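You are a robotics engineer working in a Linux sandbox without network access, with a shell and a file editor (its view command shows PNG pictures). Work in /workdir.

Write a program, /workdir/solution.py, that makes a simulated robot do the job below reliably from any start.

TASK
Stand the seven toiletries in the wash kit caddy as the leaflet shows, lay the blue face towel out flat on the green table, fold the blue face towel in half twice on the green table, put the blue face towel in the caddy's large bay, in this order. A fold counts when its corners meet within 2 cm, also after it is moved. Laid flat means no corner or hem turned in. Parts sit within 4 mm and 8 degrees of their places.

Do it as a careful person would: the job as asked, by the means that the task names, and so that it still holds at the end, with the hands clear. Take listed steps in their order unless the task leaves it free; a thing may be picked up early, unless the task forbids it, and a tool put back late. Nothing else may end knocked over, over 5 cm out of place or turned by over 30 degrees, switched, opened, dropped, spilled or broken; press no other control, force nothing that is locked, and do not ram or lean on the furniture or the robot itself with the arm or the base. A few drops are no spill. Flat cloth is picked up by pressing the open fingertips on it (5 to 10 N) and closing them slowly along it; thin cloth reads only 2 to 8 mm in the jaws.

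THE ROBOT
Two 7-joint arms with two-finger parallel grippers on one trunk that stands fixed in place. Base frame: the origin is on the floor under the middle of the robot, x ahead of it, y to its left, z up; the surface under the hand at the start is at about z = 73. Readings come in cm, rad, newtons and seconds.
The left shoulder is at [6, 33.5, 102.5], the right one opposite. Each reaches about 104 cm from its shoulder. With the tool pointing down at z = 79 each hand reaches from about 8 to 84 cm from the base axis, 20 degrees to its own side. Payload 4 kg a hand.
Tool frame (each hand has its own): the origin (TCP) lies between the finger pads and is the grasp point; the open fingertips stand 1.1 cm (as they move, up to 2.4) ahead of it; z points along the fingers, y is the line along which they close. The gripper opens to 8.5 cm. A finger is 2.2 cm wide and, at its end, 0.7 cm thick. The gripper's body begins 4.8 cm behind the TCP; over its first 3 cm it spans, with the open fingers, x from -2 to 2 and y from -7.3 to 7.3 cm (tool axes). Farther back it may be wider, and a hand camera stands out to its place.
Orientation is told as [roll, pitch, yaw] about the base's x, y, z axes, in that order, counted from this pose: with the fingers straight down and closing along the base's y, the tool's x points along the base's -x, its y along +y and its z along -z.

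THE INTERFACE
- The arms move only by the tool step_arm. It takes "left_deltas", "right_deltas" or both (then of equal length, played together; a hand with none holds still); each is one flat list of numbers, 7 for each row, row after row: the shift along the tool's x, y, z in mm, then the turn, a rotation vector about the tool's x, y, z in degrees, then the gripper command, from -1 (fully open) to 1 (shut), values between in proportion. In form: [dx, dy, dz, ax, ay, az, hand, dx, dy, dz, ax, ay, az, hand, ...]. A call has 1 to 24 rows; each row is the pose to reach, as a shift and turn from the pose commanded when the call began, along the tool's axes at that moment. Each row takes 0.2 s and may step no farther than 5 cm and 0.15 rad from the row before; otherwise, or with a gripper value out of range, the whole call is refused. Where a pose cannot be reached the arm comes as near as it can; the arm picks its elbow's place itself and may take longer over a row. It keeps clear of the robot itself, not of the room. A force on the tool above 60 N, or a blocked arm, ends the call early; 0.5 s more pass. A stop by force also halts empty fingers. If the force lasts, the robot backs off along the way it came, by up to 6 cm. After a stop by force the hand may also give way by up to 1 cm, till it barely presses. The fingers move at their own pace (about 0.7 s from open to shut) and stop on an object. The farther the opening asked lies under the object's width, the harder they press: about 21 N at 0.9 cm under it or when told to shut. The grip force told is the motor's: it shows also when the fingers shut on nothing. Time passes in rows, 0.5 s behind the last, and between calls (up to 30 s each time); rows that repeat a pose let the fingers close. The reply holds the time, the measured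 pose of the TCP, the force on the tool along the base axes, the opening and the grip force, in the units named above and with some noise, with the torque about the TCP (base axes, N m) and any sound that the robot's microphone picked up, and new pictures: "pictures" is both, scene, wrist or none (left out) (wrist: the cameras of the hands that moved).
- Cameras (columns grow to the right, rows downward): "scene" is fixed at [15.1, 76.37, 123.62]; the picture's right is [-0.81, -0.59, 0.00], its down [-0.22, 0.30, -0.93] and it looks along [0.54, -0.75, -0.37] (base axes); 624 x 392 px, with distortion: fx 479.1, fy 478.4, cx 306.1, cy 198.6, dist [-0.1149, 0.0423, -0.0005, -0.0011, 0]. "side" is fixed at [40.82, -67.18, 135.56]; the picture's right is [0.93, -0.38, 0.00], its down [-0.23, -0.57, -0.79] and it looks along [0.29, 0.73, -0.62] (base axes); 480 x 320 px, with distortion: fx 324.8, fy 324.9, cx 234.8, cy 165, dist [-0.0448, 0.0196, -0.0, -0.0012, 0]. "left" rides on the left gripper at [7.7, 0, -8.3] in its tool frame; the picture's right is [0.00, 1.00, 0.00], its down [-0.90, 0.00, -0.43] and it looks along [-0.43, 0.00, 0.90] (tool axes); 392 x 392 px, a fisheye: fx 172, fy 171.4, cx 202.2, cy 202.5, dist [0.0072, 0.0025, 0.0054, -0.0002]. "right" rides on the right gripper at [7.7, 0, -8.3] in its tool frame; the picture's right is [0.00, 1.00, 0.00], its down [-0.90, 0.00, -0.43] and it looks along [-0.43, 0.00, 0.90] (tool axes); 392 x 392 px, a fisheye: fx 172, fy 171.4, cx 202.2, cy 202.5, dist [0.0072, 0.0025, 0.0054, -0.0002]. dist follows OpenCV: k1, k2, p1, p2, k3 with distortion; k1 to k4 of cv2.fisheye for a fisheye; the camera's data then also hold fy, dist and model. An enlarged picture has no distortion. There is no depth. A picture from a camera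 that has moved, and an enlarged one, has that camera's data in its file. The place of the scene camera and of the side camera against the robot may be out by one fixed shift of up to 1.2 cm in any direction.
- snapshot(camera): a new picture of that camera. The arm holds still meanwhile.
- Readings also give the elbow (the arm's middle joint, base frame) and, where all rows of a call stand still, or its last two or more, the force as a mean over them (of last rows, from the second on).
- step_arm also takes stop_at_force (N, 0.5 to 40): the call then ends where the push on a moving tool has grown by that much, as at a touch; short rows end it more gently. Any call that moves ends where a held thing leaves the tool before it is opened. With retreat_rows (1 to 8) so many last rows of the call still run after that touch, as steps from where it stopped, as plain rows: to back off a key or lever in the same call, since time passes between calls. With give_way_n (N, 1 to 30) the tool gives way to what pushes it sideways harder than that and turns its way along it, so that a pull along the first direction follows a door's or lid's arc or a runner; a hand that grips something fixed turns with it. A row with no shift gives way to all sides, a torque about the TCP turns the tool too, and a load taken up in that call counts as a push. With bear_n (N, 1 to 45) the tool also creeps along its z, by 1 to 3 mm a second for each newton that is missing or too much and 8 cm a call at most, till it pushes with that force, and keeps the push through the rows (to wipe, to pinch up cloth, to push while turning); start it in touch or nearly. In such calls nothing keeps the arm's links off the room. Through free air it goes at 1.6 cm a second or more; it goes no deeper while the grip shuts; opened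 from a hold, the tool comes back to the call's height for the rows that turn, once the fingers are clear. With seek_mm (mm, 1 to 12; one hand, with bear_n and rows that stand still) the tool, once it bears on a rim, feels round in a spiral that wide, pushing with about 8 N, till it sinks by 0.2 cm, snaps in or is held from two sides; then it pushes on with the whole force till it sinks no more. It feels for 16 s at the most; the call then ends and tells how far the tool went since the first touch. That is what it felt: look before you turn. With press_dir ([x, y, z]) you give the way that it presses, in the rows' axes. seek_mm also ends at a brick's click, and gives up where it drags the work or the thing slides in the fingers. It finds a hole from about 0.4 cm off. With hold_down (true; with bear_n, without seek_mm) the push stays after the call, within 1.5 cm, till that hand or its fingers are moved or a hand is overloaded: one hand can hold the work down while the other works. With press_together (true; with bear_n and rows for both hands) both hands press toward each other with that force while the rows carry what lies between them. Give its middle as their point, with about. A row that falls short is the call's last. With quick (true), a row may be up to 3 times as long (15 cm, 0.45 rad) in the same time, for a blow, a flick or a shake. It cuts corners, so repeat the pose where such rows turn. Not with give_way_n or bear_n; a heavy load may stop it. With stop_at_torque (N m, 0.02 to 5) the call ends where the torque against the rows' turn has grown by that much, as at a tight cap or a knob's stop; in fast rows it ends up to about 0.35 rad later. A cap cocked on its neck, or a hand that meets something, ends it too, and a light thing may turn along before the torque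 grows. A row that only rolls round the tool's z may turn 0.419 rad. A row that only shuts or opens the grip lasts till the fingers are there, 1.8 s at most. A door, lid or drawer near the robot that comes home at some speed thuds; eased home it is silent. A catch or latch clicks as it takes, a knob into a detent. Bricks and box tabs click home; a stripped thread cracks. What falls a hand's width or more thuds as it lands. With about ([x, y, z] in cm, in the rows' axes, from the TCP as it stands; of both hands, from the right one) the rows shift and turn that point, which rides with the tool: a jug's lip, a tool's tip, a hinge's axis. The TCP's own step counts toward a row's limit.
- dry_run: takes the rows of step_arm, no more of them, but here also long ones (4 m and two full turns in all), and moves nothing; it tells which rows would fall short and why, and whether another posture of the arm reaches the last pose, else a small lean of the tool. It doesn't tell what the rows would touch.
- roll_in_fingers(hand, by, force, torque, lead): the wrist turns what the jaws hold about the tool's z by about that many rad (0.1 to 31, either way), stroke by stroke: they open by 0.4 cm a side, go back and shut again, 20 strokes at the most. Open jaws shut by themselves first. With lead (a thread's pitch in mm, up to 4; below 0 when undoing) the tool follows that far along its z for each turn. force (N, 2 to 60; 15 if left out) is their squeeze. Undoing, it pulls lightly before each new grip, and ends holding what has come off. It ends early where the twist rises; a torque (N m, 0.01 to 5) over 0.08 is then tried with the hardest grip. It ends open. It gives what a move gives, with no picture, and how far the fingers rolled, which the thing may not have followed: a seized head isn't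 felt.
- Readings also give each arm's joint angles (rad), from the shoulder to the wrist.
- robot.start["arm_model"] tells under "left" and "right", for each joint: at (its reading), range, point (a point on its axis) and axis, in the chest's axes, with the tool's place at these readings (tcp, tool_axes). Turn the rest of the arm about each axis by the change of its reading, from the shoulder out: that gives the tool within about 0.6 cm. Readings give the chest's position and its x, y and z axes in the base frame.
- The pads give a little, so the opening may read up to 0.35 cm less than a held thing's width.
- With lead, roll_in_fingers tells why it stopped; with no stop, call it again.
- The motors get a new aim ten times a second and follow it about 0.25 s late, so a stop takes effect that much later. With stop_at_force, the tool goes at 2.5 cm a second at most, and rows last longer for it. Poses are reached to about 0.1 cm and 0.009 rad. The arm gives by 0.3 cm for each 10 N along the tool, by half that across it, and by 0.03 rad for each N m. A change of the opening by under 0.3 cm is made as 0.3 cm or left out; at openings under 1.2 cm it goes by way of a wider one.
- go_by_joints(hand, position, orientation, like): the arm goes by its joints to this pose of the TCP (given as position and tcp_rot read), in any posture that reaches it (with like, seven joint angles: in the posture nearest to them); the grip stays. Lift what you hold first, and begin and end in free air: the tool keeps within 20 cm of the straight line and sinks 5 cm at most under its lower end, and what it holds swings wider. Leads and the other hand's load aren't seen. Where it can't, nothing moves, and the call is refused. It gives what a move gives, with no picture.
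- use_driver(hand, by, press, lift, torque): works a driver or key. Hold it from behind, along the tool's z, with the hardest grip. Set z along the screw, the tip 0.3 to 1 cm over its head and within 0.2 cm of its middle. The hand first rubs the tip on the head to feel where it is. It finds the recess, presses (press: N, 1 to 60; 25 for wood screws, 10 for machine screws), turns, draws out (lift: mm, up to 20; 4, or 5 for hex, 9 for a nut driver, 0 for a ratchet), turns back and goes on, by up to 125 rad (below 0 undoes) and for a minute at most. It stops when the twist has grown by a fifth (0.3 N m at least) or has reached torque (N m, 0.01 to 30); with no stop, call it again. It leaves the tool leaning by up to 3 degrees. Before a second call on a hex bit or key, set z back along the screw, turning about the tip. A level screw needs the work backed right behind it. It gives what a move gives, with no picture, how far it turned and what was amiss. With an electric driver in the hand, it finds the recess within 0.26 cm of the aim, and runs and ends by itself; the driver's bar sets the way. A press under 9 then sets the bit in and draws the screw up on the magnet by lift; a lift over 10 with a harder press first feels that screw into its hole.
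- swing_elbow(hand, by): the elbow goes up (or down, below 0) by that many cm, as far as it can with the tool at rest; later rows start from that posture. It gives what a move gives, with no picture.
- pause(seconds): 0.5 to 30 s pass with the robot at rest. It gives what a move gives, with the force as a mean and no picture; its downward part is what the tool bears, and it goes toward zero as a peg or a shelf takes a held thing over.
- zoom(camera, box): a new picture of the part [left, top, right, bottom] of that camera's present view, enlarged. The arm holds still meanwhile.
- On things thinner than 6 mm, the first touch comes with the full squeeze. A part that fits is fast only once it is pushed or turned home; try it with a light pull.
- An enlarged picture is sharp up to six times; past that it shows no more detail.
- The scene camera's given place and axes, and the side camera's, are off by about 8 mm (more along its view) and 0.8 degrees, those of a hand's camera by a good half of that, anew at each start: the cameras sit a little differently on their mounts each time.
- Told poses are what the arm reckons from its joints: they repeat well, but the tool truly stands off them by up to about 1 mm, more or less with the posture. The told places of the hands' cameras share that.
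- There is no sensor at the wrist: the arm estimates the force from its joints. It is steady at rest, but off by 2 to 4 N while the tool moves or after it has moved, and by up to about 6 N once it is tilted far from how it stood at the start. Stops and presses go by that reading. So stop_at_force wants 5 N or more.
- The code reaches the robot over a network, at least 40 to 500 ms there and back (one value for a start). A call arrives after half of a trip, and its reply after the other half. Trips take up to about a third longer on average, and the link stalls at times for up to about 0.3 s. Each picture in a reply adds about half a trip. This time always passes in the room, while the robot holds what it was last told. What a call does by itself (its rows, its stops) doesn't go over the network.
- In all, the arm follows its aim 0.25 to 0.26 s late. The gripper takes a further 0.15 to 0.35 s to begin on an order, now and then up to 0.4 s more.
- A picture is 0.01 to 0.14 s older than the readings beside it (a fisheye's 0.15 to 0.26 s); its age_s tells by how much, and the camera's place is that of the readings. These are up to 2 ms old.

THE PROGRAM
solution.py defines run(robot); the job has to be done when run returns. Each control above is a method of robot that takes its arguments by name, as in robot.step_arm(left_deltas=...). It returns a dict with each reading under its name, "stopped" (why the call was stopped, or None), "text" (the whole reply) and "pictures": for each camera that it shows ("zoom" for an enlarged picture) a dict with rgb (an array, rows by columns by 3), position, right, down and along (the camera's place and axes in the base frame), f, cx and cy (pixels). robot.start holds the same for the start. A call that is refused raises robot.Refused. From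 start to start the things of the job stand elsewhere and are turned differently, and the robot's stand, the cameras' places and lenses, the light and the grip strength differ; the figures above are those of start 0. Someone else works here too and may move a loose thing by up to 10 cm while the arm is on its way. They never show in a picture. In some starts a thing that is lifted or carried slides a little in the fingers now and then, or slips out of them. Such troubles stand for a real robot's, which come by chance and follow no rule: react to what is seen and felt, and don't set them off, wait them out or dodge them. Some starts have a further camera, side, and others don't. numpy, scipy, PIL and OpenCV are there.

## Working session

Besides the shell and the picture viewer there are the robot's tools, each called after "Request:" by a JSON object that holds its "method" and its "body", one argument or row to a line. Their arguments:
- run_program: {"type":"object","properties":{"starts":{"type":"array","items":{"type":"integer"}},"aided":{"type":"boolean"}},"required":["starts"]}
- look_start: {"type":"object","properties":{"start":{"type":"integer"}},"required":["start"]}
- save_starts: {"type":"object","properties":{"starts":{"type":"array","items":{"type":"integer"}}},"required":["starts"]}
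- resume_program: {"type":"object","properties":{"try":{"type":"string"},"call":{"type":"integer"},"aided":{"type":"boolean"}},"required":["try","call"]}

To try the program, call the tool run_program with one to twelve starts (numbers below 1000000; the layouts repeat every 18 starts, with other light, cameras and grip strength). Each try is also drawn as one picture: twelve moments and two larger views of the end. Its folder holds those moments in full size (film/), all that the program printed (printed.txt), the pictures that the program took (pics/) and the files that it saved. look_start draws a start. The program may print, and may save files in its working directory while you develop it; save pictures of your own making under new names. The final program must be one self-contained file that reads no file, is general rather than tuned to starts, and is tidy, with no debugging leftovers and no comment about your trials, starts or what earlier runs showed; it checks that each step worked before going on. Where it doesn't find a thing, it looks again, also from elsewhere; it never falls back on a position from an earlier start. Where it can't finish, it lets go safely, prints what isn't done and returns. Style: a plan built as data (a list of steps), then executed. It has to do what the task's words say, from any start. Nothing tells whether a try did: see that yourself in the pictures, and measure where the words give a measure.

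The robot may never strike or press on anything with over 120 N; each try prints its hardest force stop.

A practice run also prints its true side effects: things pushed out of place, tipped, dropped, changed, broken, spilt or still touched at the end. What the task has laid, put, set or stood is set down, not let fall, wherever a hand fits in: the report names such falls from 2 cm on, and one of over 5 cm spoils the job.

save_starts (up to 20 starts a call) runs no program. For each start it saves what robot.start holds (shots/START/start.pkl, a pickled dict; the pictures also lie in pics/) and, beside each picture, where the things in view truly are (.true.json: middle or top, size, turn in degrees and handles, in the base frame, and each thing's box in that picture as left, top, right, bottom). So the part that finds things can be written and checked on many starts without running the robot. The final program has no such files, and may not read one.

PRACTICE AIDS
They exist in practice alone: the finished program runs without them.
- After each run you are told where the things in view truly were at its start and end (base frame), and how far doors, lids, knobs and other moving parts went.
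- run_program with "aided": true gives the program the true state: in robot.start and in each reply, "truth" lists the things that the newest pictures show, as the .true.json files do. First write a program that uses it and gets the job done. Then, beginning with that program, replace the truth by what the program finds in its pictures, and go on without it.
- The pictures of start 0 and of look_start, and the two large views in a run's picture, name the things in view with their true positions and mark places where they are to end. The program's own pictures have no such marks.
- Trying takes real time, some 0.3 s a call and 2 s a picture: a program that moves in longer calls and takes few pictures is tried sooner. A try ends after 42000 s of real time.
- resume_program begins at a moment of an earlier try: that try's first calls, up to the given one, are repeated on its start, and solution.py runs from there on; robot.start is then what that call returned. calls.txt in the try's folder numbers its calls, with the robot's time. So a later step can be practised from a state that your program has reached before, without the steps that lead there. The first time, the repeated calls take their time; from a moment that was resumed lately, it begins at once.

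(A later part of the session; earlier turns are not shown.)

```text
truly, at the start (base frame, cm): wash kit caddy middle [63.8, -21.6, 74.2], turned -90.0 degrees; shampoo bottle middle [56.5, -36.6, 77.4], turned 20.0 degrees; cologne bottle middle [67.0, -38.2, 77.4], turned -80.0 degrees; mouthwash bottle middle [49.2, -36.7, 76.9], turned 108.0 degrees; lotion bottle middle [40.0, -28.8, 77.0], turned 52.0 degrees; soap box middle [43.5, -19.6, 76.6], turned -162.0 degrees; toothpaste box middle [38.7, -12.3, 78.2], turned -129.0 degrees; talc box middle [42.3, -36.1, 76.8], turned 139.0 degrees; blue face towel middle [57.6, 12.8, 74.8], its own corners [[56.6, 14.1, 73.3], [48.4, 7.2, 75.2], [66.1, 1.6, 73.3], [64.0, 26.6, 73.4]], 42% lying open; green table top [69.7, 27.0, 73.0], turned -90.0 degrees; caddy's large bay top [68.6, -21.5, 73.4], turned -90.0 degrees; price block middle [41.2, 25.0, 75.0], turned -90.0 degrees; orange plug middle [44.6, -47.2, 73.5], turned 0.0 degrees; red plug middle [49.2, -47.2, 73.5], turned 0.0 degrees; green plug middle [40.2, -47.1, 73.6], turned 0.0 degrees; blue plug middle [53.7, -58.6, 73.6], turned 0.0 degrees
truly, at the end (base frame, cm): wash kit caddy middle [63.8, -21.6, 74.2], turned -90.0 degrees; shampoo bottle middle [56.5, -36.6, 77.4], turned 20.0 degrees; cologne bottle middle [67.0, -38.2, 77.4], turned -80.0 degrees; mouthwash bottle middle [49.2, -36.7, 76.9], turned 108.0 degrees; lotion bottle middle [40.0, -28.8, 77.0], turned 52.0 degrees; soap box middle [43.5, -19.6, 76.6], turned -162.0 degrees; toothpaste box middle [38.7, -12.3, 78.2], turned -129.0 degrees; talc box middle [42.3, -36.1, 76.8], turned 139.0 degrees; blue face towel middle [69.5, 1.9, 74.2], its own corners [[75.9, -6.5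, 74.0], [76.5, -4.5, 73.8], [75.6, -4.3, 73.3], [75.8, -4.7, 74.9]], 28% lying open; green table top [69.7, 27.0, 73.0], turned -90.0 degrees; caddy's large bay top [68.6, -21.5, 73.4], turned -90.0 degrees; wash kit leaflet middle [91.5, -18.1, 86.3], turned -94.0 degrees; price block middle [41.2, 25.0, 75.0], turned -90.0 degrees
variant hold 1 fold2 1 carry 2
corner grips 0.69 0.6
flat t 27.8 top 74.4 c2 [75.6 -4.5 73.3] d0 [-27.2  29.4   0.2] d1 [-27.4   0.6   0.1] d3 [ 0.6 27.9  0.6]
fold1 grips 0.63 0.69
pinched1 t 39.8 top 75.0 c2 [75.7 -4.5 73.3] d0 [-24.6  29.1   0.1] d1 [-24.6   0.7   0.5] d3 [ 0.5 28.   0.6]
above1 t 43.5 top 80.7 c2 [75.7 -4.5 73.3] d0 [-4.2 28.4  5.7] d1 [-4.6 -0.2  6.1] d3 [ 0.5 28.   0.6]
held1 t 45.2 top 75.8 c2 [76.4 -4.4 73.3] d0 [-2.  28.1  0.9] d1 [-2.4 -0.3  1.3] d3 [-0.1 27.8  0.6]
FOLD1 t 58.6 top 74.7 c2 [75.5 -4.7 73.3] d0 [ 1.4 28.5  1.4] d1 [ 0.7 -0.3  1.2] d3 [ 0.2 28.4  0.2]
fold2 grip 0.99
above2 t 69.1 top 83.4 c2 [75.6 -4.3 73.3] d0 [0.8 7.3 9.6] d1 [ 0.8 -0.2  1.1] d3 [-1.4  9.   7.6]
held2 t 70.2 top 83.3 c2 [75.6 -4.3 73.3] d0 [0.8 7.3 9.5] d1 [ 0.8 -0.2  1.1] d3 [-1.4  8.9  7.5]
FOLD2 t 74.6 top 75.9 c2 [75.6 -4.3 73.3] d0 [ 0.3 -2.2  0.7] d1 [ 0.9 -0.2  0.5] d3 [ 0.2 -0.4  1.6]
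Traceback (most recent call last):
  File "solution.py", line 224, in run
    if v3==2: scoop(b,'right',Sp-4.3*e,-e,yaw,h=1.5)
              ~~~~~^^^^^^^^^^^^^^^^^^^^^^^^^^^^^^^^^
  File "solution.py", line 145, in scoop
    b.go(**{k:[at(w) for w in np.linspace(w0,w1,14)]+[at(w1,0,0)]*2},n=1); b.show('pinched')
    ~~~~^^^^^^^^^^^^^^^^^^^^^^^^^^^^^^^^^^^^^^^^^^^^^^^^^^^^^^^^^^^^^^^^^
  File "solution.py", line 56, in go
    return s.rows({h:np.array(p) for h,p in paths.items()},**kw)
           ~~~~~~^^^^^^^^^^^^^^^^^^^^^^^^^^^^^^^^^^^^^^^^^^^^^^^
  File "solution.py", line 43, in rows
    r=s.take(s.r.step_arm(**args,**kw),{h:pa[i+m-1] for h,pa in paths.items()})
             ~~~~~~~~~~~~^^^^^^^^^^^^^
Refused: row 1 steps farther than a row can; nothing moved

start 71: the program ran to its end; ended at 119 s after 59 calls; force stops 0; side effects: none; picture: runs/006_start71/film.png
truly, at the start (base frame, cm): wash kit caddy middle [63.8, -21.6, 74.2], turned -90.0 degrees; shampoo bottle middle [56.5, -36.6, 77.4], turned 20.0 degrees; cologne bottle middle [67.0, -38.2, 77.4], turned -80.0 degrees; mouthwash bottle middle [49.2, -36.7, 76.9], turned 108.0 degrees; lotion bottle middle [40.0, -28.8, 77.0], turned 52.0 degrees; soap box middle [43.5, -19.6, 76.6], turned -162.0 degrees; toothpaste box middle [38.7, -12.3, 78.2], turned -129.0 degrees; talc box middle [42.3, -36.1, 76.8], turned 139.0 degrees; blue face towel middle [57.6, 12.8, 74.8], its own corners [[56.6, 14.1, 73.3], [48.4, 7.2, 75.2], [66.1, 1.6, 73.3], [64.0, 26.6, 73.4]], 42% lying open; green table top [69.7, 27.0, 73.0], turned -90.0 degrees; caddy's large bay top [68.6, -21.5, 73.4], turned -90.0 degrees; price block middle [41.2, 25.0, 75.0], turned -90.0 degrees; orange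 plug middle [44.6, -47.2, 73.5], turned 0.0 degrees; red plug middle [49.2, -47.2, 73.5], turned 0.0 degrees; green plug middle [40.2, -47.1, 73.6], turned 0.0 degrees; yellow t-shirt middle [56.9, 48.0, 75.2], its own corners (two of the hem, then the upper outer ends) [[51.9, 45.6, 73.3], [57.3, 48.6, 73.2], [60.1, 41.8, 73.1], [52.5, 59.5, 73.1]], the middle of its top edge [61.4, 51.5, 73.2], 22% lying open
truly, at the end (base frame, cm): wash kit caddy middle [63.8, -21.6, 74.2], turned -90.0 degrees; shampoo bottle middle [56.5, -36.6, 77.4], turned 20.0 degrees; cologne bottle middle [67.0, -38.2, 77.4], turned -80.0 degrees; mouthwash bottle middle [49.2, -36.7, 76.9], turned 108.0 degrees; lotion bottle middle [40.0, -28.8, 77.0], turned 52.0 degrees; soap box middle [43.5, -19.6, 76.6], turned -162.0 degrees; toothpaste box middle [38.7, -12.3, 78.2], turned -129.0 degrees; talc box middle [42.3, -36.1, 76.8], turned 139.0 degrees; blue face towel middle [68.2, -19.3, 74.9], its own corners [[73.8, -28.5, 73.7], [72.7, -25.7, 74.3], [70.8, -23.4, 73.7], [73.7, -27.4, 75.0]], 28% lying open; green table top [69.7, 27.0, 73.0], turned -90.0 degrees; caddy's large bay top [68.6, -21.5, 73.4], turned -90.0 degrees; wash kit leaflet middle [91.5, -18.1, 86.3], turned -94.0 degrees; price block middle [41.2, 25.0, 75.0], turned -90.0 degrees; yellow t-shirt middle [56.9, 48.0, 75.2], its own corners (two of the hem, then the upper outer ends) [[51.9, 45.6, 73.3], [57.3, 48.6, 73.2], [60.1, 41.8, 73.1], [52.5, 59.5, 73.1]], the middle of its top edge [61.4, 51.5, 73.2], 22% lying open; red plug middle [49.2, -47.2, 73.5], turned 0.0 degrees; orange plug middle [44.6, -47.2, 73.5], turned 0.0 degrees
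variant hold 1 fold2 2 carry 3
corner grips 0.71 0.64
flat t 29.4 top 74.5 c2 [76.3 -4.6 73.3] d0 [-29.9  26.7   0.2] d1 [-27.4  -1.9   0.1] d3 [-1.6 27.5  1.2]
fold1 grips 0.69 0.6
pinched1 t 43.3 top 74.7 c2 [76.4 -4.6 73.3] d0 [-27.2  26.2   0.2] d1 [-24.5  -1.1   1.4] d3 [-2.  27.7  1.2]
above1 t 47.4 top 80.2 c2 [76.4 -4.6 73.3] d0 [-6.6 27.1  5.8] d1 [-4.5 -0.2  6.9] d3 [-2.  27.7  1.2]
held1 t 49.6 top 75.6 c2 [76.3 -4.7 73.3] d0 [-3.6 27.3  1. ] d1 [-1.7 -0.1  2.2] d3 [-2.4 28.3  0.7]
FOLD1 t 65.2 top 74.7 c2 [75.5 -4.9 73.3] d0 [ 0.6 27.4  1.1] d1 [ 0.1 -1.1  0.7] d3 [-1.2 28.3  0.5]
fold2 grip 0.87
above2 t 77.8 top 82.4 c2 [75.7 -4.6 73.3] d0 [-0.6  7.7  6.8] d1 [ 0.1 -1.   0.6] d3 [-2.9  7.3  7.7]
held2 t 79.8 top 78.9 c2 [75.7 -4.6 73.3] d0 [0.4 3.  3.8] d1 [ 0.1 -1.1  0.5] d3 [-3.   3.8  4.3]
FOLD2 t 86.5 top 76.2 c2 [75.7 -4.6 73.3] d0 [ 0.9 -4.2  0. ] d1 [ 0.1 -1.   0.3] d3 [-0.5 -3.4  1. ]
carry grip 1.47
pinched3 t 99.6 top 77.1 c2 [76.3 -2.5 73.3] d0 [ 0.7 -4.1  0. ] d1 [ 0.  -1.   0.3] d3 [-0.6 -3.4  1. ]
hang3 t 104.1 top 93.2 c2 [72.4 -1.4 78.9] d0 [ 2.5 -3.7 -1.3] d1 [ 1.6 -2.5  0.8] d3 [ 2.2 -4.   0.8]
BAY t 118.8 top 77.9 c2 [ 70.8 -23.4  73.7] d0 [ 3.  -5.1  0. ] d1 [ 1.9 -2.3  0.6] d3 [ 2.9 -4.   1.3]

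start 1: the program ran to its end; ended at 132 s after 63 calls; force stops 0; side effects: none; picture: runs/006_start1/film.png
truly, at the start (base frame, cm): wash kit caddy middle [58.5, -25.0, 74.2], turned -88.0 degrees; shampoo bottle middle [43.1, -8.9, 77.4], turned 22.0 degrees; cologne bottle middle [40.9, -37.6, 77.4], turned -180.0 degrees; mouthwash bottle middle [32.7, -29.9, 76.9], turned 74.0 degrees; lotion bottle middle [62.6, -39.0, 77.0], turned -101.0 degrees; soap box middle [36.2, -21.7, 76.6], turned 105.0 degrees; toothpaste box middle [39.1, -33.3, 78.2], turned 0.0 degrees; talc box middle [36.3, -10.1, 76.8], turned 173.0 degrees; blue face towel middle [56.9, 11.9, 74.8], its own corners [[56.1, 13.5, 73.3], [47.5, 7.4, 75.3], [64.4, 0.3, 73.3], [64.8, 24.4, 73.5]], 41% lying open; green table top [64.7, 27.0, 73.0], turned -90.0 degrees; caddy's large bay top [63.3, -24.8, 73.4], turned -88.0 degrees; price block middle [36.2, 25.0, 75.0], turned -90.0 degrees; red plug middle [44.2, -47.2, 73.5], turned 0.0 degrees; orange plug middle [39.6, -47.2, 73.5], turned 0.0 degrees; green plug middle [35.2, -47.1, 73.6], turned 0.0 degrees; blue plug middle [48.7, -58.6, 73.6], turned 0.0 degrees
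truly, at the end (base frame, cm): wash kit caddy middle [58.5, -25.0, 74.2], turned -88.0 degrees; shampoo bottle middle [43.1, -8.9, 77.4], turned 22.0 degrees; cologne bottle middle [40.9, -37.6, 77.4], turned -180.0 degrees; mouthwash bottle middle [32.7, -29.9, 76.9], turned 74.0 degrees; lotion bottle middle [62.6, -39.0, 77.0], turned -101.0 degrees; soap box middle [36.2, -21.7, 76.6], turned 105.0 degrees; toothpaste box middle [39.1, -33.3, 78.2], turned 0.0 degrees; talc box middle [36.3, -10.1, 76.8], turned 173.0 degrees; blue face towel middle [63.3, -27.3, 74.8], its own corners [[70.0, -35.3, 75.4], [70.4, -33.3, 75.3], [68.0, -33.0, 73.7], [69.7, -33.6, 76.5]], 28% lying open; green table top [64.7, 27.0, 73.0], turned -90.0 degrees; caddy's large bay top [63.3, -24.8, 73.4], turned -88.0 degrees; wash kit leaflet middle [84.6, -19.5, 86.3], turned -90.0 degrees; price block middle [36.2, 25.0, 75.0], turned -90.0 degrees; yellow t-shirt middle [51.9, 48.0, 75.2], its own corners (two of the hem, then the upper outer ends) [[46.9, 45.7, 73.3], [52.3, 48.6, 73.2], [55.1, 41.8, 73.1], [47.5, 59.5, 73.1]], the middle of its top edge [56.4, 51.5, 73.2], 22% lying open; red plug middle [44.2, -47.2, 73.5], turned 0.0 degrees; orange plug middle [39.6, -47.2, 73.5], turned 0.0 degrees
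variant hold 0 fold2 1 carry 0
corner grips 0.28 0.75
flat t 36.9 top 74.3 c2 [71.2 -4.2 73.3] d0 [-30.6  25.6   0.2] d1 [-27.7  -2.9   0.1] d3 [-2.3 27.3  1. ]
fold1 grips 0.8 0.75
pinched1 t 56.5 top 74.8 c2 [70.2 -4.4 73.3] d0 [-28.4  25.9   0.3] d1 [-25.6  -2.5   0.3] d3 [-2.9 27.8  1. ]
above1 t 60.9 top 80.3 c2 [70.2 -4.4 73.3] d0 [-7.8 27.7  6. ] d1 [-4.9 -0.7  5.8] d3 [-2.9 27.8  1. ]
held1 t 63.1 top 75.8 c2 [70.4 -4.4 73.3] d0 [-4.9 27.9  1.2] d1 [-1.9 -0.4  1.2] d3 [-2.7 27.9  0.6]
FOLD1 t 78.9 top 74.8 c2 [70.4 -4.5 73.3] d0 [-1.8 28.3  1.5] d1 [1.1 0.  1.1] d3 [-2.7 28.2  0.4]
fold2 grip 1.12
above2 t 90.8 top 82.1 c2 [70.3 -4.1 73.3] d0 [0.2 5.6 8.3] d1 [1.1 0.  1. ] d3 [-1.4  6.8  7.3]
held2 t 93.7 top 78.8 c2 [70.3 -4.1 73.3] d0 [0.3 0.6 4.6] d1 [1.2 0.  0.6] d3 [-1.6  3.9  4. ]
FOLD2 t 100.1 top 76.3 c2 [70.3 -4.1 73.3] d0 [ 0.7 -2.5  0.7] d1 [1.2 0.  0.5] d3 [ 0.1 -0.9  1.6]
carry grip 1.73
pinched3 t 111.2 top 78.2 c2 [69.5 -4.4 73.3] d0 [-0.6 -1.6  0.2] d1 [ 1.  -0.1  1.2] d3 [-0.4 -0.2  3.7]
hang3 t 116.0 top 94.8 c2 [68.4  3.1 90.5] d0 [-0.7 -1.4  0.3] d1 [1.1 0.1 1.2] d3 [0.4 1.7 3.9]
BAY t 131.1 top 77.0 c2 [ 68.  -33.   73.7] d0 [ 2.  -2.3  1.7] d1 [ 2.4 -0.3  1.6] d3 [ 1.7 -0.6  2.8]

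start 19: the program ran to its end; ended at 122 s after 61 calls; force stops 0; side effects: none; picture: runs/006_start19/film.png
truly, at the start (base frame, cm): wash kit caddy middle [58.5, -25.0, 74.2], turned -88.0 degrees; shampoo bottle middle [43.1, -8.9, 77.4], turned 22.0 degrees; cologne bottle middle [40.9, -37.6, 77.4], turned -180.0 degrees; mouthwash bottle middle [32.7, -29.9, 76.9], turned 74.0 degrees; lotion bottle middle [62.6, -39.0, 77.0], turned -101.0 degrees; soap box middle [36.2, -21.7, 76.6], turned 105.0 degrees; toothpaste box middle [39.1, -33.3, 78.2], turned 0.0 degrees; talc box middle [36.3, -10.1, 76.8], turned 173.0 degrees; blue face towel middle [56.9, 11.9, 74.8], its own corners [[56.1, 13.5, 73.3], [47.5, 7.4, 75.3], [64.4, 0.3, 73.3], [64.8, 24.4, 73.5]], 41% lying open; green table top [64.7, 27.0, 73.0], turned -90.0 degrees; caddy's large bay top [63.3, -24.8, 73.4], turned -88.0 degrees; red plug middle [44.2, -47.2, 73.5], turned 0.0 degrees; orange plug middle [39.6, -47.2, 73.5], turned 0.0 degrees; green plug middle [35.2, -47.1, 73.6], turned 0.0 degrees; blue plug middle [48.7, -58.6, 73.6], turned 0.0 degrees; red lead middle [44.2, -60.4, 73.3]
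truly, at the end (base frame, cm): wash kit caddy middle [58.5, -25.0, 74.2], turned -88.0 degrees; shampoo bottle middle [43.1, -8.9, 77.4], turned 22.0 degrees; cologne bottle middle [40.9, -37.6, 77.4], turned -180.0 degrees; mouthwash bottle middle [32.7, -29.9, 76.9], turned 74.0 degrees; lotion bottle middle [62.6, -39.0, 77.0], turned -101.0 degrees; soap box middle [36.2, -21.7, 76.6], turned 105.0 degrees; toothpaste box middle [39.1, -33.3, 78.2], turned 0.0 degrees; talc box middle [36.3, -10.1, 76.8], turned 173.0 degrees; blue face towel middle [62.4, -25.8, 75.1], its own corners [[69.7, -33.8, 74.9], [65.5, -32.4, 73.7], [67.2, -29.1, 73.7], [69.5, -32.7, 75.2]], 28% lying open; green table top [64.7, 27.0, 73.0], turned -90.0 degrees; caddy's large bay top [63.3, -24.8, 73.4], turned -88.0 degrees; wash kit leaflet middle [84.6, -19.5, 86.3], turned -90.0 degrees; price block middle [36.2, 25.0, 75.0], turned -90.0 degrees; yellow t-shirt middle [51.9, 48.0, 75.2], its own corners (two of the hem, then the upper outer ends) [[46.9, 45.7, 73.3], [52.3, 48.6, 73.2], [55.1, 41.8, 73.1], [47.5, 59.5, 73.1]], the middle of its top edge [56.4, 51.5, 73.2], 22% lying open; red plug middle [44.2, -47.2, 73.5], turned 0.0 degrees; orange plug middle [39.6, -47.2, 73.5], turned 0.0 degrees
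variant hold 0 fold2 2 carry 1
corner grips 0.81 0.59
flat t 36.7 top 74.3 c2 [70.3 -3.9 73.3] d0 [-27.7  29.1   0.2] d1 [-27.1   0.8   0.2] d3 [-0.1 27.9  0.5]
fold1 grips 0.73 0.73
pinched1 t 54.3 top 74.9 c2 [70.  -3.4 73.3] d0 [-26.3  28.7   0.2] d1 [-25.5   0.3   0.4] d3 [-0.9 28.1  0.5]
above1 t 58.0 top 80.3 c2 [70.  -3.4 73.3] d0 [-5.7 28.3  5.9] d1 [-5.  -0.1  5.7] d3 [-0.9 28.1  0.5]
held1 t 59.8 top 75.8 c2 [70.6 -3.3 73.3] d0 [-3.3 28.1  1. ] d1 [-2.3 -0.3  1.1] d3 [-1.8 28.1  0.6]
FOLD1 t 74.3 top 74.8 c2 [70.4 -3.4 73.3] d0 [ 0.1 28.2  1.2] d1 [ 0.4 -0.2  1.4] d3 [-1.6 28.4  0.2]
fold2 grip 0.92
above2 t 86.4 top 82.5 c2 [70.4 -3.4 73.3] d0 [0.7 5.7 8.4] d1 [ 0.5 -0.1  1.2] d3 [-2.   7.6  6.6]
held2 t 88.1 top 78.6 c2 [70.4 -3.4 73.3] d0 [0.6 0.8 4.3] d1 [ 0.6 -0.2  0.5] d3 [-2.3  4.5  3.5]
FOLD2 t 93.3 top 76.1 c2 [70.5 -3.3 73.3] d0 [ 0.6 -2.6  0.6] d1 [ 0.5 -0.2  0.5] d3 [-0.4 -1.2  1.6]
carry grip 1.04
pinched3 t 105.2 top 77.5 c2 [69.3 -3.1 73.3] d0 [-0.6 -2.1  0. ] d1 [ 0.7 -0.2  0.4] d3 [ 0.5 -0.9  3. ]
hang3 t 109.1 top 95.4 c2 [68.  -2.3 78.1] d0 [ 0.1  5.  13.5] d1 [ 1.1  6.5 14. ] d3 [ 1.2  9.4 17.1]
BAY t 122.1 top 77.0 c2 [ 67.2 -29.1  73.7] d0 [ 2.5 -4.7  1.2] d1 [-1.7 -3.3  0. ] d3 [ 2.3 -3.6  1.5]

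start 37: the program crashed; ended at 87 s after 45 calls; force stops 0; side effects: none; picture: runs/006_start37/film.png
truly, at the start (base frame, cm): wash kit caddy middle [58.5, -25.0, 74.2], turned -88.0 degrees; shampoo bottle middle [43.1, -8.9, 77.4], turned 22.0 degrees; cologne bottle middle [40.9, -37.6, 77.4], turned -180.0 degrees; mouthwash bottle middle [32.7, -29.9, 76.9], turned 74.0 degrees; lotion bottle middle [62.6, -39.0, 77.0], turned -101.0 degrees; soap box middle [36.2, -21.7, 76.6], turned 105.0 degrees; toothpaste box middle [39.1, -33.3, 78.2], turned 0.0 degrees; talc box middle [36.3, -10.1, 76.8], turned 173.0 degrees; blue face towel middle [56.9, 11.9, 74.8], its own corners [[56.1, 13.5, 73.3], [47.5, 7.4, 75.3], [64.4, 0.3, 73.3], [64.8, 24.4, 73.5]], 41% lying open; green table top [64.7, 27.0, 73.0], turned -90.0 degrees; caddy's large bay top [63.3, -24.8, 73.4], turned -88.0 degrees; red plug middle [44.2, -47.2, 73.5], turned 0.0 degrees; orange plug middle [39.6, -47.2, 73.5], turned 0.0 degrees; green plug middle [35.2, -47.1, 73.6], turned 0.0 degrees; blue plug middle [48.7, -58.6, 73.6], turned 0.0 degrees; price block middle [36.2, 25.0, 75.0], turned -90.0 degrees
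truly, at the end (base frame, cm): wash kit caddy middle [58.5, -25.0, 74.2], turned -88.0 degrees; shampoo bottle middle [43.1, -8.9, 77.4], turned 22.0 degrees; cologne bottle middle [40.9, -37.6, 77.4], turned -180.0 degrees; mouthwash bottle middle [32.7, -29.9, 76.9], turned 74.0 degrees; lotion bottle middle [62.6, -39.0, 77.0], turned -101.0 degrees; soap box middle [36.2, -21.7, 76.6], turned 105.0 degrees; toothpaste box middle [39.1, -33.3, 78.2], turned 0.0 degrees; talc box middle [36.3, -10.1, 76.8], turned 173.0 degrees; blue face towel middle [64.8, 1.7, 74.3], its own corners [[72.6, -5.3, 74.2], [72.6, -4.0, 73.8], [71.6, -3.8, 73.3], [72.4, -3.1, 75.0]], 28% lying open; green table top [64.7, 27.0, 73.0], turned -90.0 degrees; caddy's large bay top [63.3, -24.8, 73.4], turned -88.0 degrees; wash kit leaflet middle [84.6, -19.5, 86.3], turned -90.0 degrees; price block middle [36.2, 25.0, 75.0], turned -90.0 degrees
variant hold 1 fold2 0 carry 2
corner grips 0.53 0.64
flat t 30.3 top 74.2 c2 [71.4 -4.1 73.3] d0 [-31.   25.9   0.2] d1 [-27.8  -2.6   0.1] d3 [-2.6 27.1  0.9]
fold1 grips 0.71 0.71
pinched1 t 43.9 top 74.8 c2 [71.3 -4.3 73.3] d0 [-28.3  26.2   0.2] d1 [-25.1  -2.    0.3] d3 [-3.  27.7  0.9]
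above1 t 48.0 top 80.4 c2 [71.3 -4.3 73.3] d0 [-7.6 27.7  5.8] d1 [-4.6 -0.6  5.9] d3 [-3.  27.7  0.9]
held1 t 50.0 top 75.6 c2 [71.7 -4.2 73.3] d0 [-5.2 27.7  1.1] d1 [-2.1 -0.6  1.2] d3 [-3.6 28.   0.6]
FOLD1 t 64.6 top 74.8 c2 [71.7 -4.3 73.3] d0 [-1.8 28.2  1.4] d1 [ 0.8 -0.2  1.1] d3 [-3.4 28.2  0.3]
fold2 grip 0.87
above2 t 76.0 top 83.8 c2 [71.6 -3.8 73.3] d0 [-0.2  9.   9.4] d1 [ 0.9 -0.2  1. ] d3 [-4.1 10.7  7.4]
held2 t 77.5 top 83.7 c2 [71.6 -3.8 73.3] d0 [-0.2  8.9  9.3] d1 [ 0.9 -0.2  1. ] d3 [-4.  10.6  7.4]
FOLD2 t 82.4 top 76.1 c2 [71.6 -3.8 73.3] d0 [ 1.  -1.5  0.9] d1 [ 1.  -0.2  0.5] d3 [0.8 0.7 1.7]
Traceback (most recent call last):
  File "solution.py", line 224, in run
    if v3==2: scoop(b,'right',Sp-4.3*e,-e,yaw,h=1.5)
              ~~~~~^^^^^^^^^^^^^^^^^^^^^^^^^^^^^^^^^
  File "solution.py", line 145, in scoop
    b.go(**{k:[at(w) for w in np.linspace(w0,w1,14)]+[at(w1,0,0)]*2},n=1); b.show('pinched')
    ~~~~^^^^^^^^^^^^^^^^^^^^^^^^^^^^^^^^^^^^^^^^^^^^^^^^^^^^^^^^^^^^^^^^^
  File "solution.py", line 56, in go
    return s.rows({h:np.array(p) for h,p in paths.items()},**kw)
           ~~~~~~^^^^^^^^^^^^^^^^^^^^^^^^^^^^^^^^^^^^^^^^^^^^^^^
  File "solution.py", line 43, in rows
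    r=s.take(s.r.step_arm(**args,**kw),{h:pa[i+m-1] for h,pa in paths.items()})
             ~~~~~~~~~~~~^^^^^^^^^^^^^
Refused: row 1 steps farther than a row can; nothing moved

start 55: the program ran to its end; ended at 108 s after 63 calls; force stops 0; side effects: none; picture: runs/006_start55/film.png
truly, at the start (base frame, cm): wash kit caddy middle [58.5, -25.0, 74.2], turned -88.0 degrees; shampoo bottle middle [43.1, -8.9, 77.4], turned 22.0 degrees; cologne bottle middle [40.9, -37.6, 77.4], turned -180.0 degrees; mouthwash bottle middle [32.7, -29.9, 76.9], turned 74.0 degrees; lotion bottle middle [62.6, -39.0, 77.0], turned -101.0 degrees; soap box middle [36.2, -21.7, 76.6], turned 105.0 degrees; toothpaste box middle [39.1, -33.3, 78.2], turned 0.0 degrees; talc box middle [36.3, -10.1, 76.8], turned 173.0 degrees; blue face towel middle [56.9, 11.9, 74.8], its own corners [[56.1, 13.5, 73.3], [47.5, 7.4, 75.3], [64.4, 0.3, 73.3], [64.8, 24.4, 73.5]], 41% lying open; green table top [64.7, 27.0, 73.0], turned -90.0 degrees; caddy's large bay top [63.3, -24.8, 73.4], turned -88.0 degrees; red plug middle [44.2, -47.2, 73.5], turned 0.0 degrees; orange plug middle [39.6, -47.2, 73.5], turned 0.0 degrees; price block middle [36.2, 25.0, 75.0], turned -90.0 degrees; blue plug middle [48.7, -58.6, 73.6], turned 0.0 degrees; green plug middle [35.2, -47.1, 73.6], turned 0.0 degrees
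truly, at the end (base frame, cm): wash kit caddy middle [58.5, -25.0, 74.2], turned -88.0 degrees; shampoo bottle middle [43.1, -8.9, 77.4], turned 22.0 degrees; cologne bottle middle [40.9, -37.6, 77.4], turned -180.0 degrees; mouthwash bottle middle [32.7, -29.9, 76.9], turned 74.0 degrees; lotion bottle middle [62.6, -39.0, 77.0], turned -101.0 degrees; soap box middle [36.2, -21.7, 76.6], turned 105.0 degrees; toothpaste box middle [39.1, -33.3, 78.2], turned 0.0 degrees; talc box middle [36.3, -10.1, 76.8], turned 173.0 degrees; blue face towel middle [62.8, -22.8, 75.1], its own corners [[70.1, -30.4, 73.7], [70.1, -25.1, 74.1], [69.0, -25.9, 73.7], [69.8, -29.6, 74.4]], 25% lying open; green table top [64.7, 27.0, 73.0], turned -90.0 degrees; caddy's large bay top [63.3, -24.8, 73.4], turned -88.0 degrees; wash kit leaflet middle [84.6, -19.5, 86.3], turned -90.0 degrees; price block middle [36.2, 25.0, 75.0], turned -90.0 degrees; yellow t-shirt middle [51.9, 48.0, 75.2], its own corners (two of the hem, then the upper outer ends) [[46.9, 45.7, 73.3], [52.3, 48.6, 73.2], [55.1, 41.8, 73.1], [47.5, 59.5, 73.1]], the middle of its top edge [56.4, 51.5, 73.2], 22% lying open; red plug middle [44.2, -47.2, 73.5], turned 0.0 degrees; orange plug middle [39.6, -47.2, 73.5], turned 0.0 degrees
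variant hold 1 fold2 1 carry 3
corner grips 0.65 0.65
flat t 34.4 top 74.2 c2 [70.9 -4.4 73.3] d0 [-28.6  28.1   0.3] d1 [-27.5  -0.3   0.1] d3 [-1.  27.5  0.9]
fold1 grips 0.67 0.67
pinched1 t 46.4 top 74.8 c2 [70.9 -4.4 73.3] d0 [-25.7  28.2   0.3] d1 [-24.7   0.    0.3] d3 [-1.  27.5  0.9]
above1 t 50.6 top 80.5 c2 [71.  -4.4 73.3] d0 [-5.8 27.9  6. ] d1 [-4.7 -0.5  6. ] d3 [-1.1 27.5  0.9]
held1 t 52.1 top 75.7 c2 [71.4 -4.4 73.3] d0 [-3.4 27.8  1. ] d1 [-2.1 -0.5  1.1] d3 [-2.  27.9  0.7]
FOLD1 t 65.9 top 74.7 c2 [71.4 -4.4 73.3] d0 [-0.8 28.1  1.1] d1 [ 0.9 -0.3  1. ] d3 [-2.5 28.2  0.3]
fold2 grip 0.84
above2 t 75.0 top 81.9 c2 [71.5 -4.1 73.3] d0 [-0.9  7.3  8. ] d1 [ 0.9 -0.2  0.9] d3 [-3.2  7.6  6.8]
held2 t 76.4 top 78.8 c2 [71.6 -4.2 73.3] d0 [-0.8  3.9  4.7] d1 [ 0.9 -0.3  0.6] d3 [-3.6  4.6  3.5]
FOLD2 t 81.0 top 76.2 c2 [71.6 -4.1 73.3] d0 [ 1.3 -3.6  0.3] d1 [ 0.9 -0.2  0.4] d3 [ 0.  -2.4  1.4]
carry grip 1.2
pinched3 t 92.2 top 77.3 c2 [71.5 -1.8 73.3] d0 [ 1.2 -3.6  0.1] d1 [ 0.9 -0.2  0.4] d3 [ 0.  -2.3  1.3]
hang3 t 95.3 top 93.5 c2 [70.1  1.6 78.5] d0 [ 1.5 -5.1 -0.3] d1 [ 1.6 -3.5  2.5] d3 [ 0.9 -5.5  2. ]
BAY t 108.0 top 78.6 c2 [ 69.  -25.9  73.7] d0 [ 1.1 -4.5  0. ] d1 [1.1 0.8 0.4] d3 [ 0.8 -3.7  0.7]
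```

```bash
cd /workdir; python3 dev/mm.py 005 'pics/*zoom*.png' 4,5,11,12,15,19 156; PER=2 python3 dev/mm.py 005 'pics/*zoom*.png' 4,5,11,12,19 190
```

```text
Traceback (most recent call last):
  File "/workdir/dev/mm.py", line 18, in <module>
    H=max(r.shape[0] for r in rows); rows=[np.pad(r,((0,H-r.shape[0]),(0,0),(0,0))) for r in rows]
ValueError: max() iterable argument is empty
Traceback (most recent call last):
  File "/workdir/dev/mm.py", line 18, in <module>
    H=max(r.shape[0] for r in rows); rows=[np.pad(r,((0,H-r.shape[0]),(0,0),(0,0))) for r in rows]
ValueError: max() iterable argument is empty
```

View /workdir/dev/a.png

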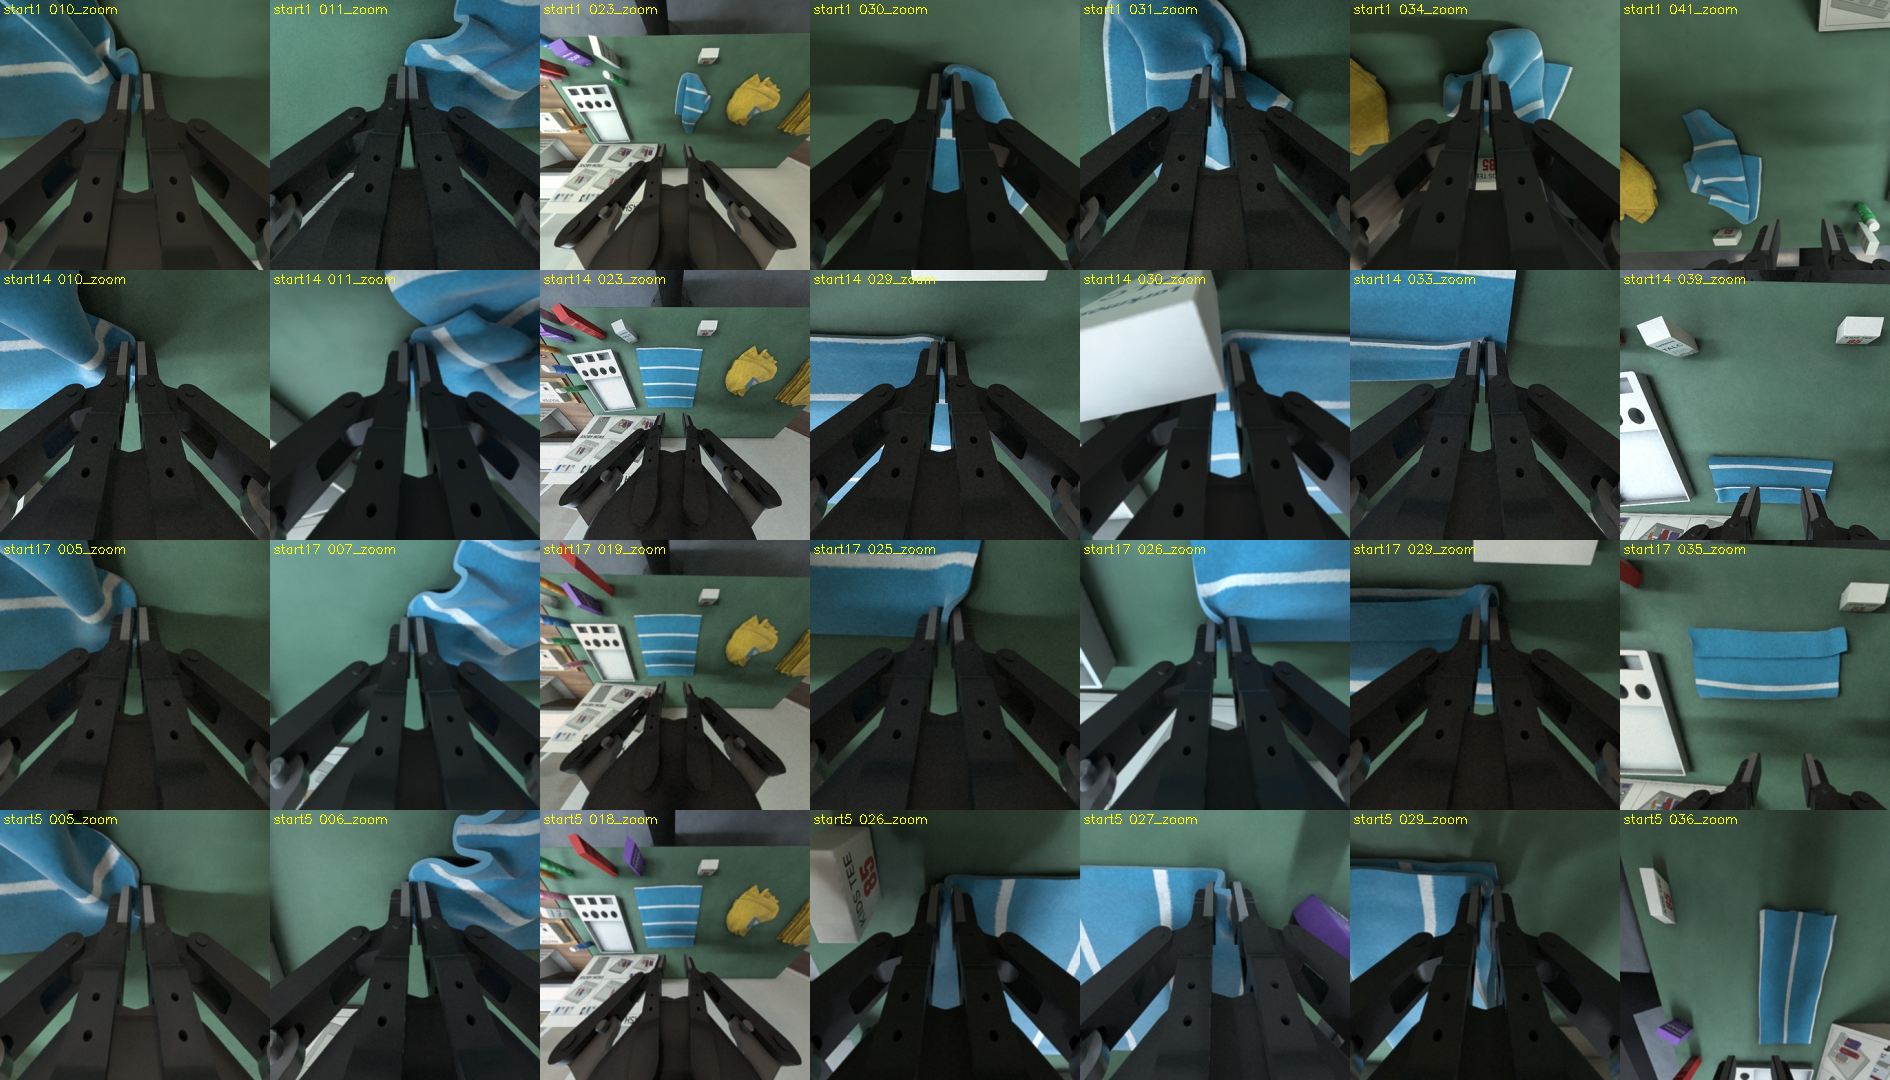

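```bash
cd /workdir
python3 dev/mm.py 006 'pics/*zoom*.png' 1,4,6,7,9,11,12,13,15,17,19 170 1,17,55,32; for s in 14 68 50 32 53; do echo $s; grep -E -A2 '^\[(borne|pinched)|stopped' runs/006_start$s/log.txt | grep -v '^--' | cut -c1-100 | awk '/^\[/{t=$1;next}{print t,$0}' | sed 's/ q\[.*//' > /tmp/l$s; done; head -4 /tmp/l14; head -4 /tmp/l68; sed -n 5,9p /tmp/l50; grep -h stopped runs/006*/log.txt | cut -c1-120 | sort | uniq -c; tail -9 /tmp/l32 | grep ' l '
```

```text
(680, 1870, 3)
14
68
50
32
53
[borne]     l [69.75 10.61 75.61] [ -0.33   0.26 -22.8 ] F[-0.1 -0.9  4.9] w5.0 g0.3
[borne]     r [62.02 -8.22 75.58] [  0.27   0.2  -22.98] F[-1.3  1.1  5.7] w4.96 g0.2
[pinched]     l [69.79 10.47 75.73] [ -0.04  -0.11 -22.63] F[-3.  -1.2  7.1] w0.0 g30.0
[pinched]     r [62.06 -8.14 75.87] [  0.27   0.2  -22.98] F[-0.4  2.1  6.9] w0.48 g4.9
[borne]     l [69.64 10.46 75.68] [  0.05   0.11 -23.32] F[-3.3  1.5  6.6] w5.04 g0.8
[borne]     r [62.08 -8.26 75.62] [  0.3    0.12 -23.03] F[-1.  -0.7  5.6] w5.09 g0.7
[pinched]     l [69.55 10.37 75.81] [ -0.2   -0.04 -23.32] F[-2.1 -0.4  6.1] w0.0 g17.1
[pinched]     r [62.14 -8.2  75.89] [  0.36  -0.03 -23.09] F[0.6 0.2 6.7] w0.32 g29.0
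[borne]     l [49.66 11.03 75.45] [  0.12  -0.63 270.79] F[0.2 0.6 5.9] w4.41 g0.6
[borne]     r [ 49.82 -13.95  78.01] [  -0.02    1.09 -269.19] F[ 0.9  1.5 11.9] w4.55 g1.5
[pinched]     l [51.32 10.99 75.71] [  0.    -0.52 270.5 ] F[-3.4  1.4  9.4] w0.43 g43.2
[pinched]     r [ 51.5  -13.98  77.46] [   0.51    0.12 -269.24] F[1.8 1.8 0.3] w0.0 g31.9
[borne]     l [71.94 10.89 87.29] [-4.01 -1.61  0.06] F[0.6 1.4 0.2] w4.61 g0.0
      2   stopped: stopped in row 3 (left hand): the held thing left the tool; the commanded pose is now the measured one
      1   stopped: stopped in row 4 (left hand): the arm was blocked (arm near the other arm); the commanded pose is now the mea
      1   stopped: stopped in row 5 (left hand): the arm was blocked (arm near the other arm); the commanded pose is now the mea
[borne]     l [71.24  6.98 90.62] [-5.25 -5.86 -0.56] F[0.3 1.6 0.2] w4.99 g0.0
[pinched]     l [71.28  5.49 90.28] [-5.13 -5.76 -0.43] F[0.8 1.9 0.5] w0.0 g22.8
[borne]     l [49.87 29.88 94.96] [-0.11 -0.    0.11] F[ 0.3  0.8 -0.4] w4.47 g0.1
[pinched]     l [49.88 29.89 94.95] [-0.11 -0.    0.11] F[ 0.9  0.7 -1. ] w4.47 g0.0
```

View /workdir/dev/a.png

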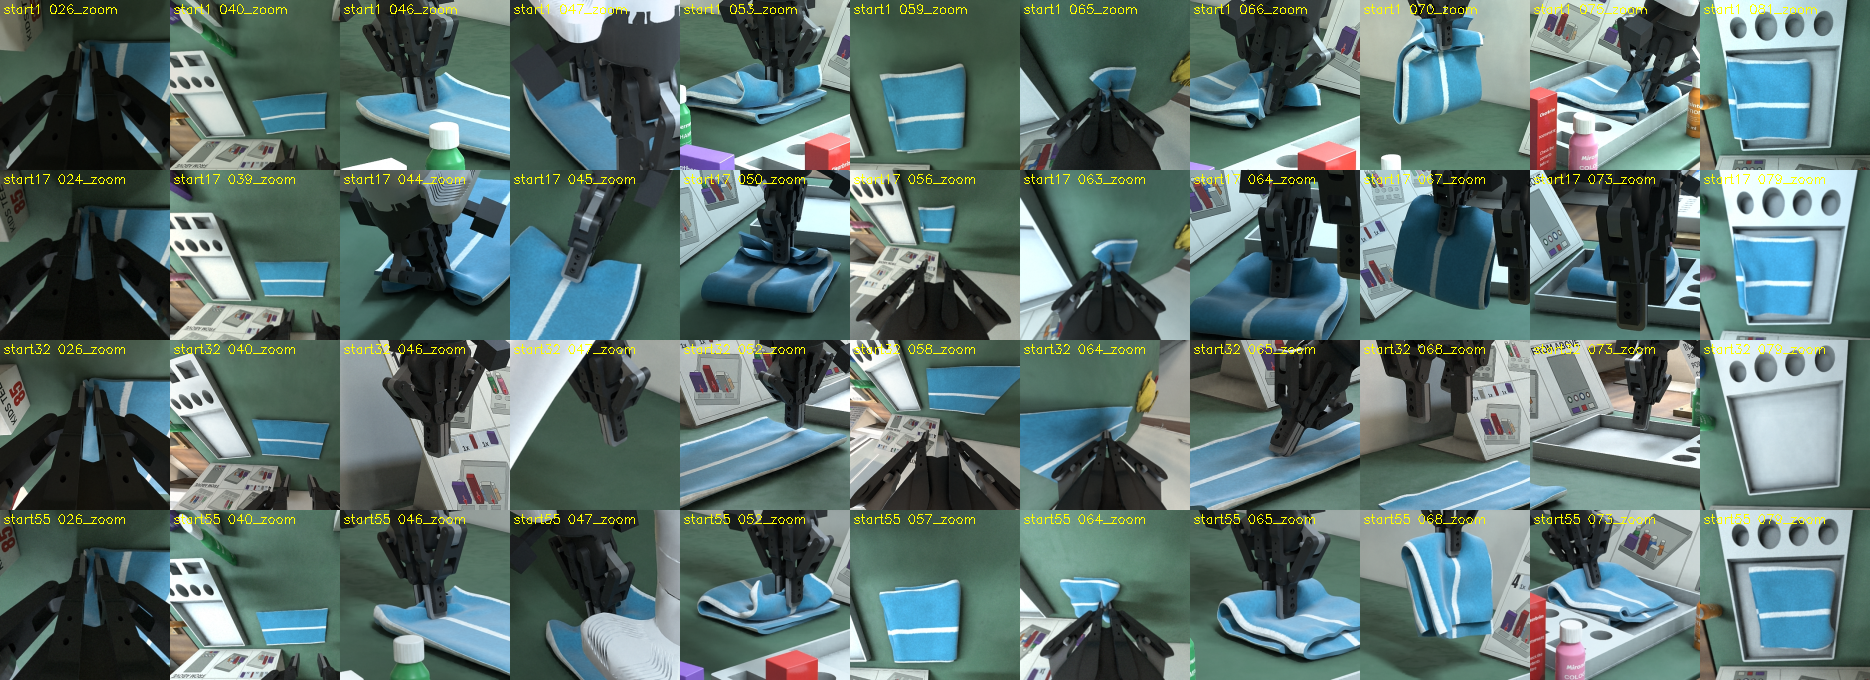

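```bash
cd /workdir; for s in 53 37 55; do echo $s; grep -A14 'fold2 grip' runs/006_start$s/log.txt | grep -E '^    l|stopped|^\[|grip' | head -5 | cut -c1-150;  grep -B3 'fold2 grip' runs/006_start$s/log.txt | grep '^    l' | cut -c1-150; done; python3 dev/mm.py 006 'pics/*zoom*.png' 5,6,7,8,9,10,11 240 53,37
```

```text
53
fold2 grip 0.99
[folded2] t=70.2 
    l [69.17  1.49 83.03] [-1.9  -0.9  -0.53] F[0.4 0.9 0.9] w0.87 g26.2 q[ 0.29  1.25 -0.77  0.55  0.7   1.45  2.49] 
[borne] t=77.2 
    l [73.92  7.02 91.06] [ -6.02 -13.     0.27] F[  2.1  21.1 -11.7] w4.35 g0.1 q[ 0.11  1.06 -0.81  0.79  0.75  1.24  2.47] 
    l [69.81 21.24 75.98] [-10.31  -0.15  -0.42] F[ 0.4  1.7 10.7] w0.99 g30.1 q[-0.22  1.24 -0.87  1.01  0.71  1.13  2.67] 
37
fold2 grip 0.87
[folded2] t=77.5 
    l [65.02  1.87 84.27] [-3.32 -0.72  7.33] F[-0.3 13.3  5.1] w0.69 g17.7 q[ 0.13  1.27 -1.26  0.85  1.12  1.49  2.09] 
[borne] t=86.2 
    l [63.05  4.78 86.15] [-0.91 -0.1   6.19] F[-1.7  7.5 -3.4] w4.49 g0.0 q[ 0.07  1.23 -1.28  0.95  1.12  1.54  2.07] 
    l [62.99 20.37 76.03] [0.1  0.13 6.88] F[0.4 4.1 8.1] w0.87 g20.4 q[-0.28  1.31 -1.24  1.28  1.22  1.34  2.1 ] 
55
fold2 grip 0.84
[folded2] t=76.4 
    l [65.17 -2.82 77.69] [-0.3   0.09  5.1 ] F[-1.3  1.9  2.3] w0.84 g24.6 q[ 0.29  1.39 -1.2   0.65  1.16  1.49  2.16] 
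[borne] t=88.5 
    l [50.12 30.02 95.1 ] [ 0.11 -0.17  0.  ] F[-1.7  0.4 -0.6] w4.51 g0.0 q[-0.68  0.95 -1.54  1.64  0.95  1.5   2.22] 
    l [63.5  20.45 76.02] [-10.3   -1.2    5.07] F[-0.5  1.5  7.6] w0.84 g24.4 q[-0.41  1.37 -1.33  1.34  1.21  1.24  2.2 ] 
(480, 1680, 3)
```

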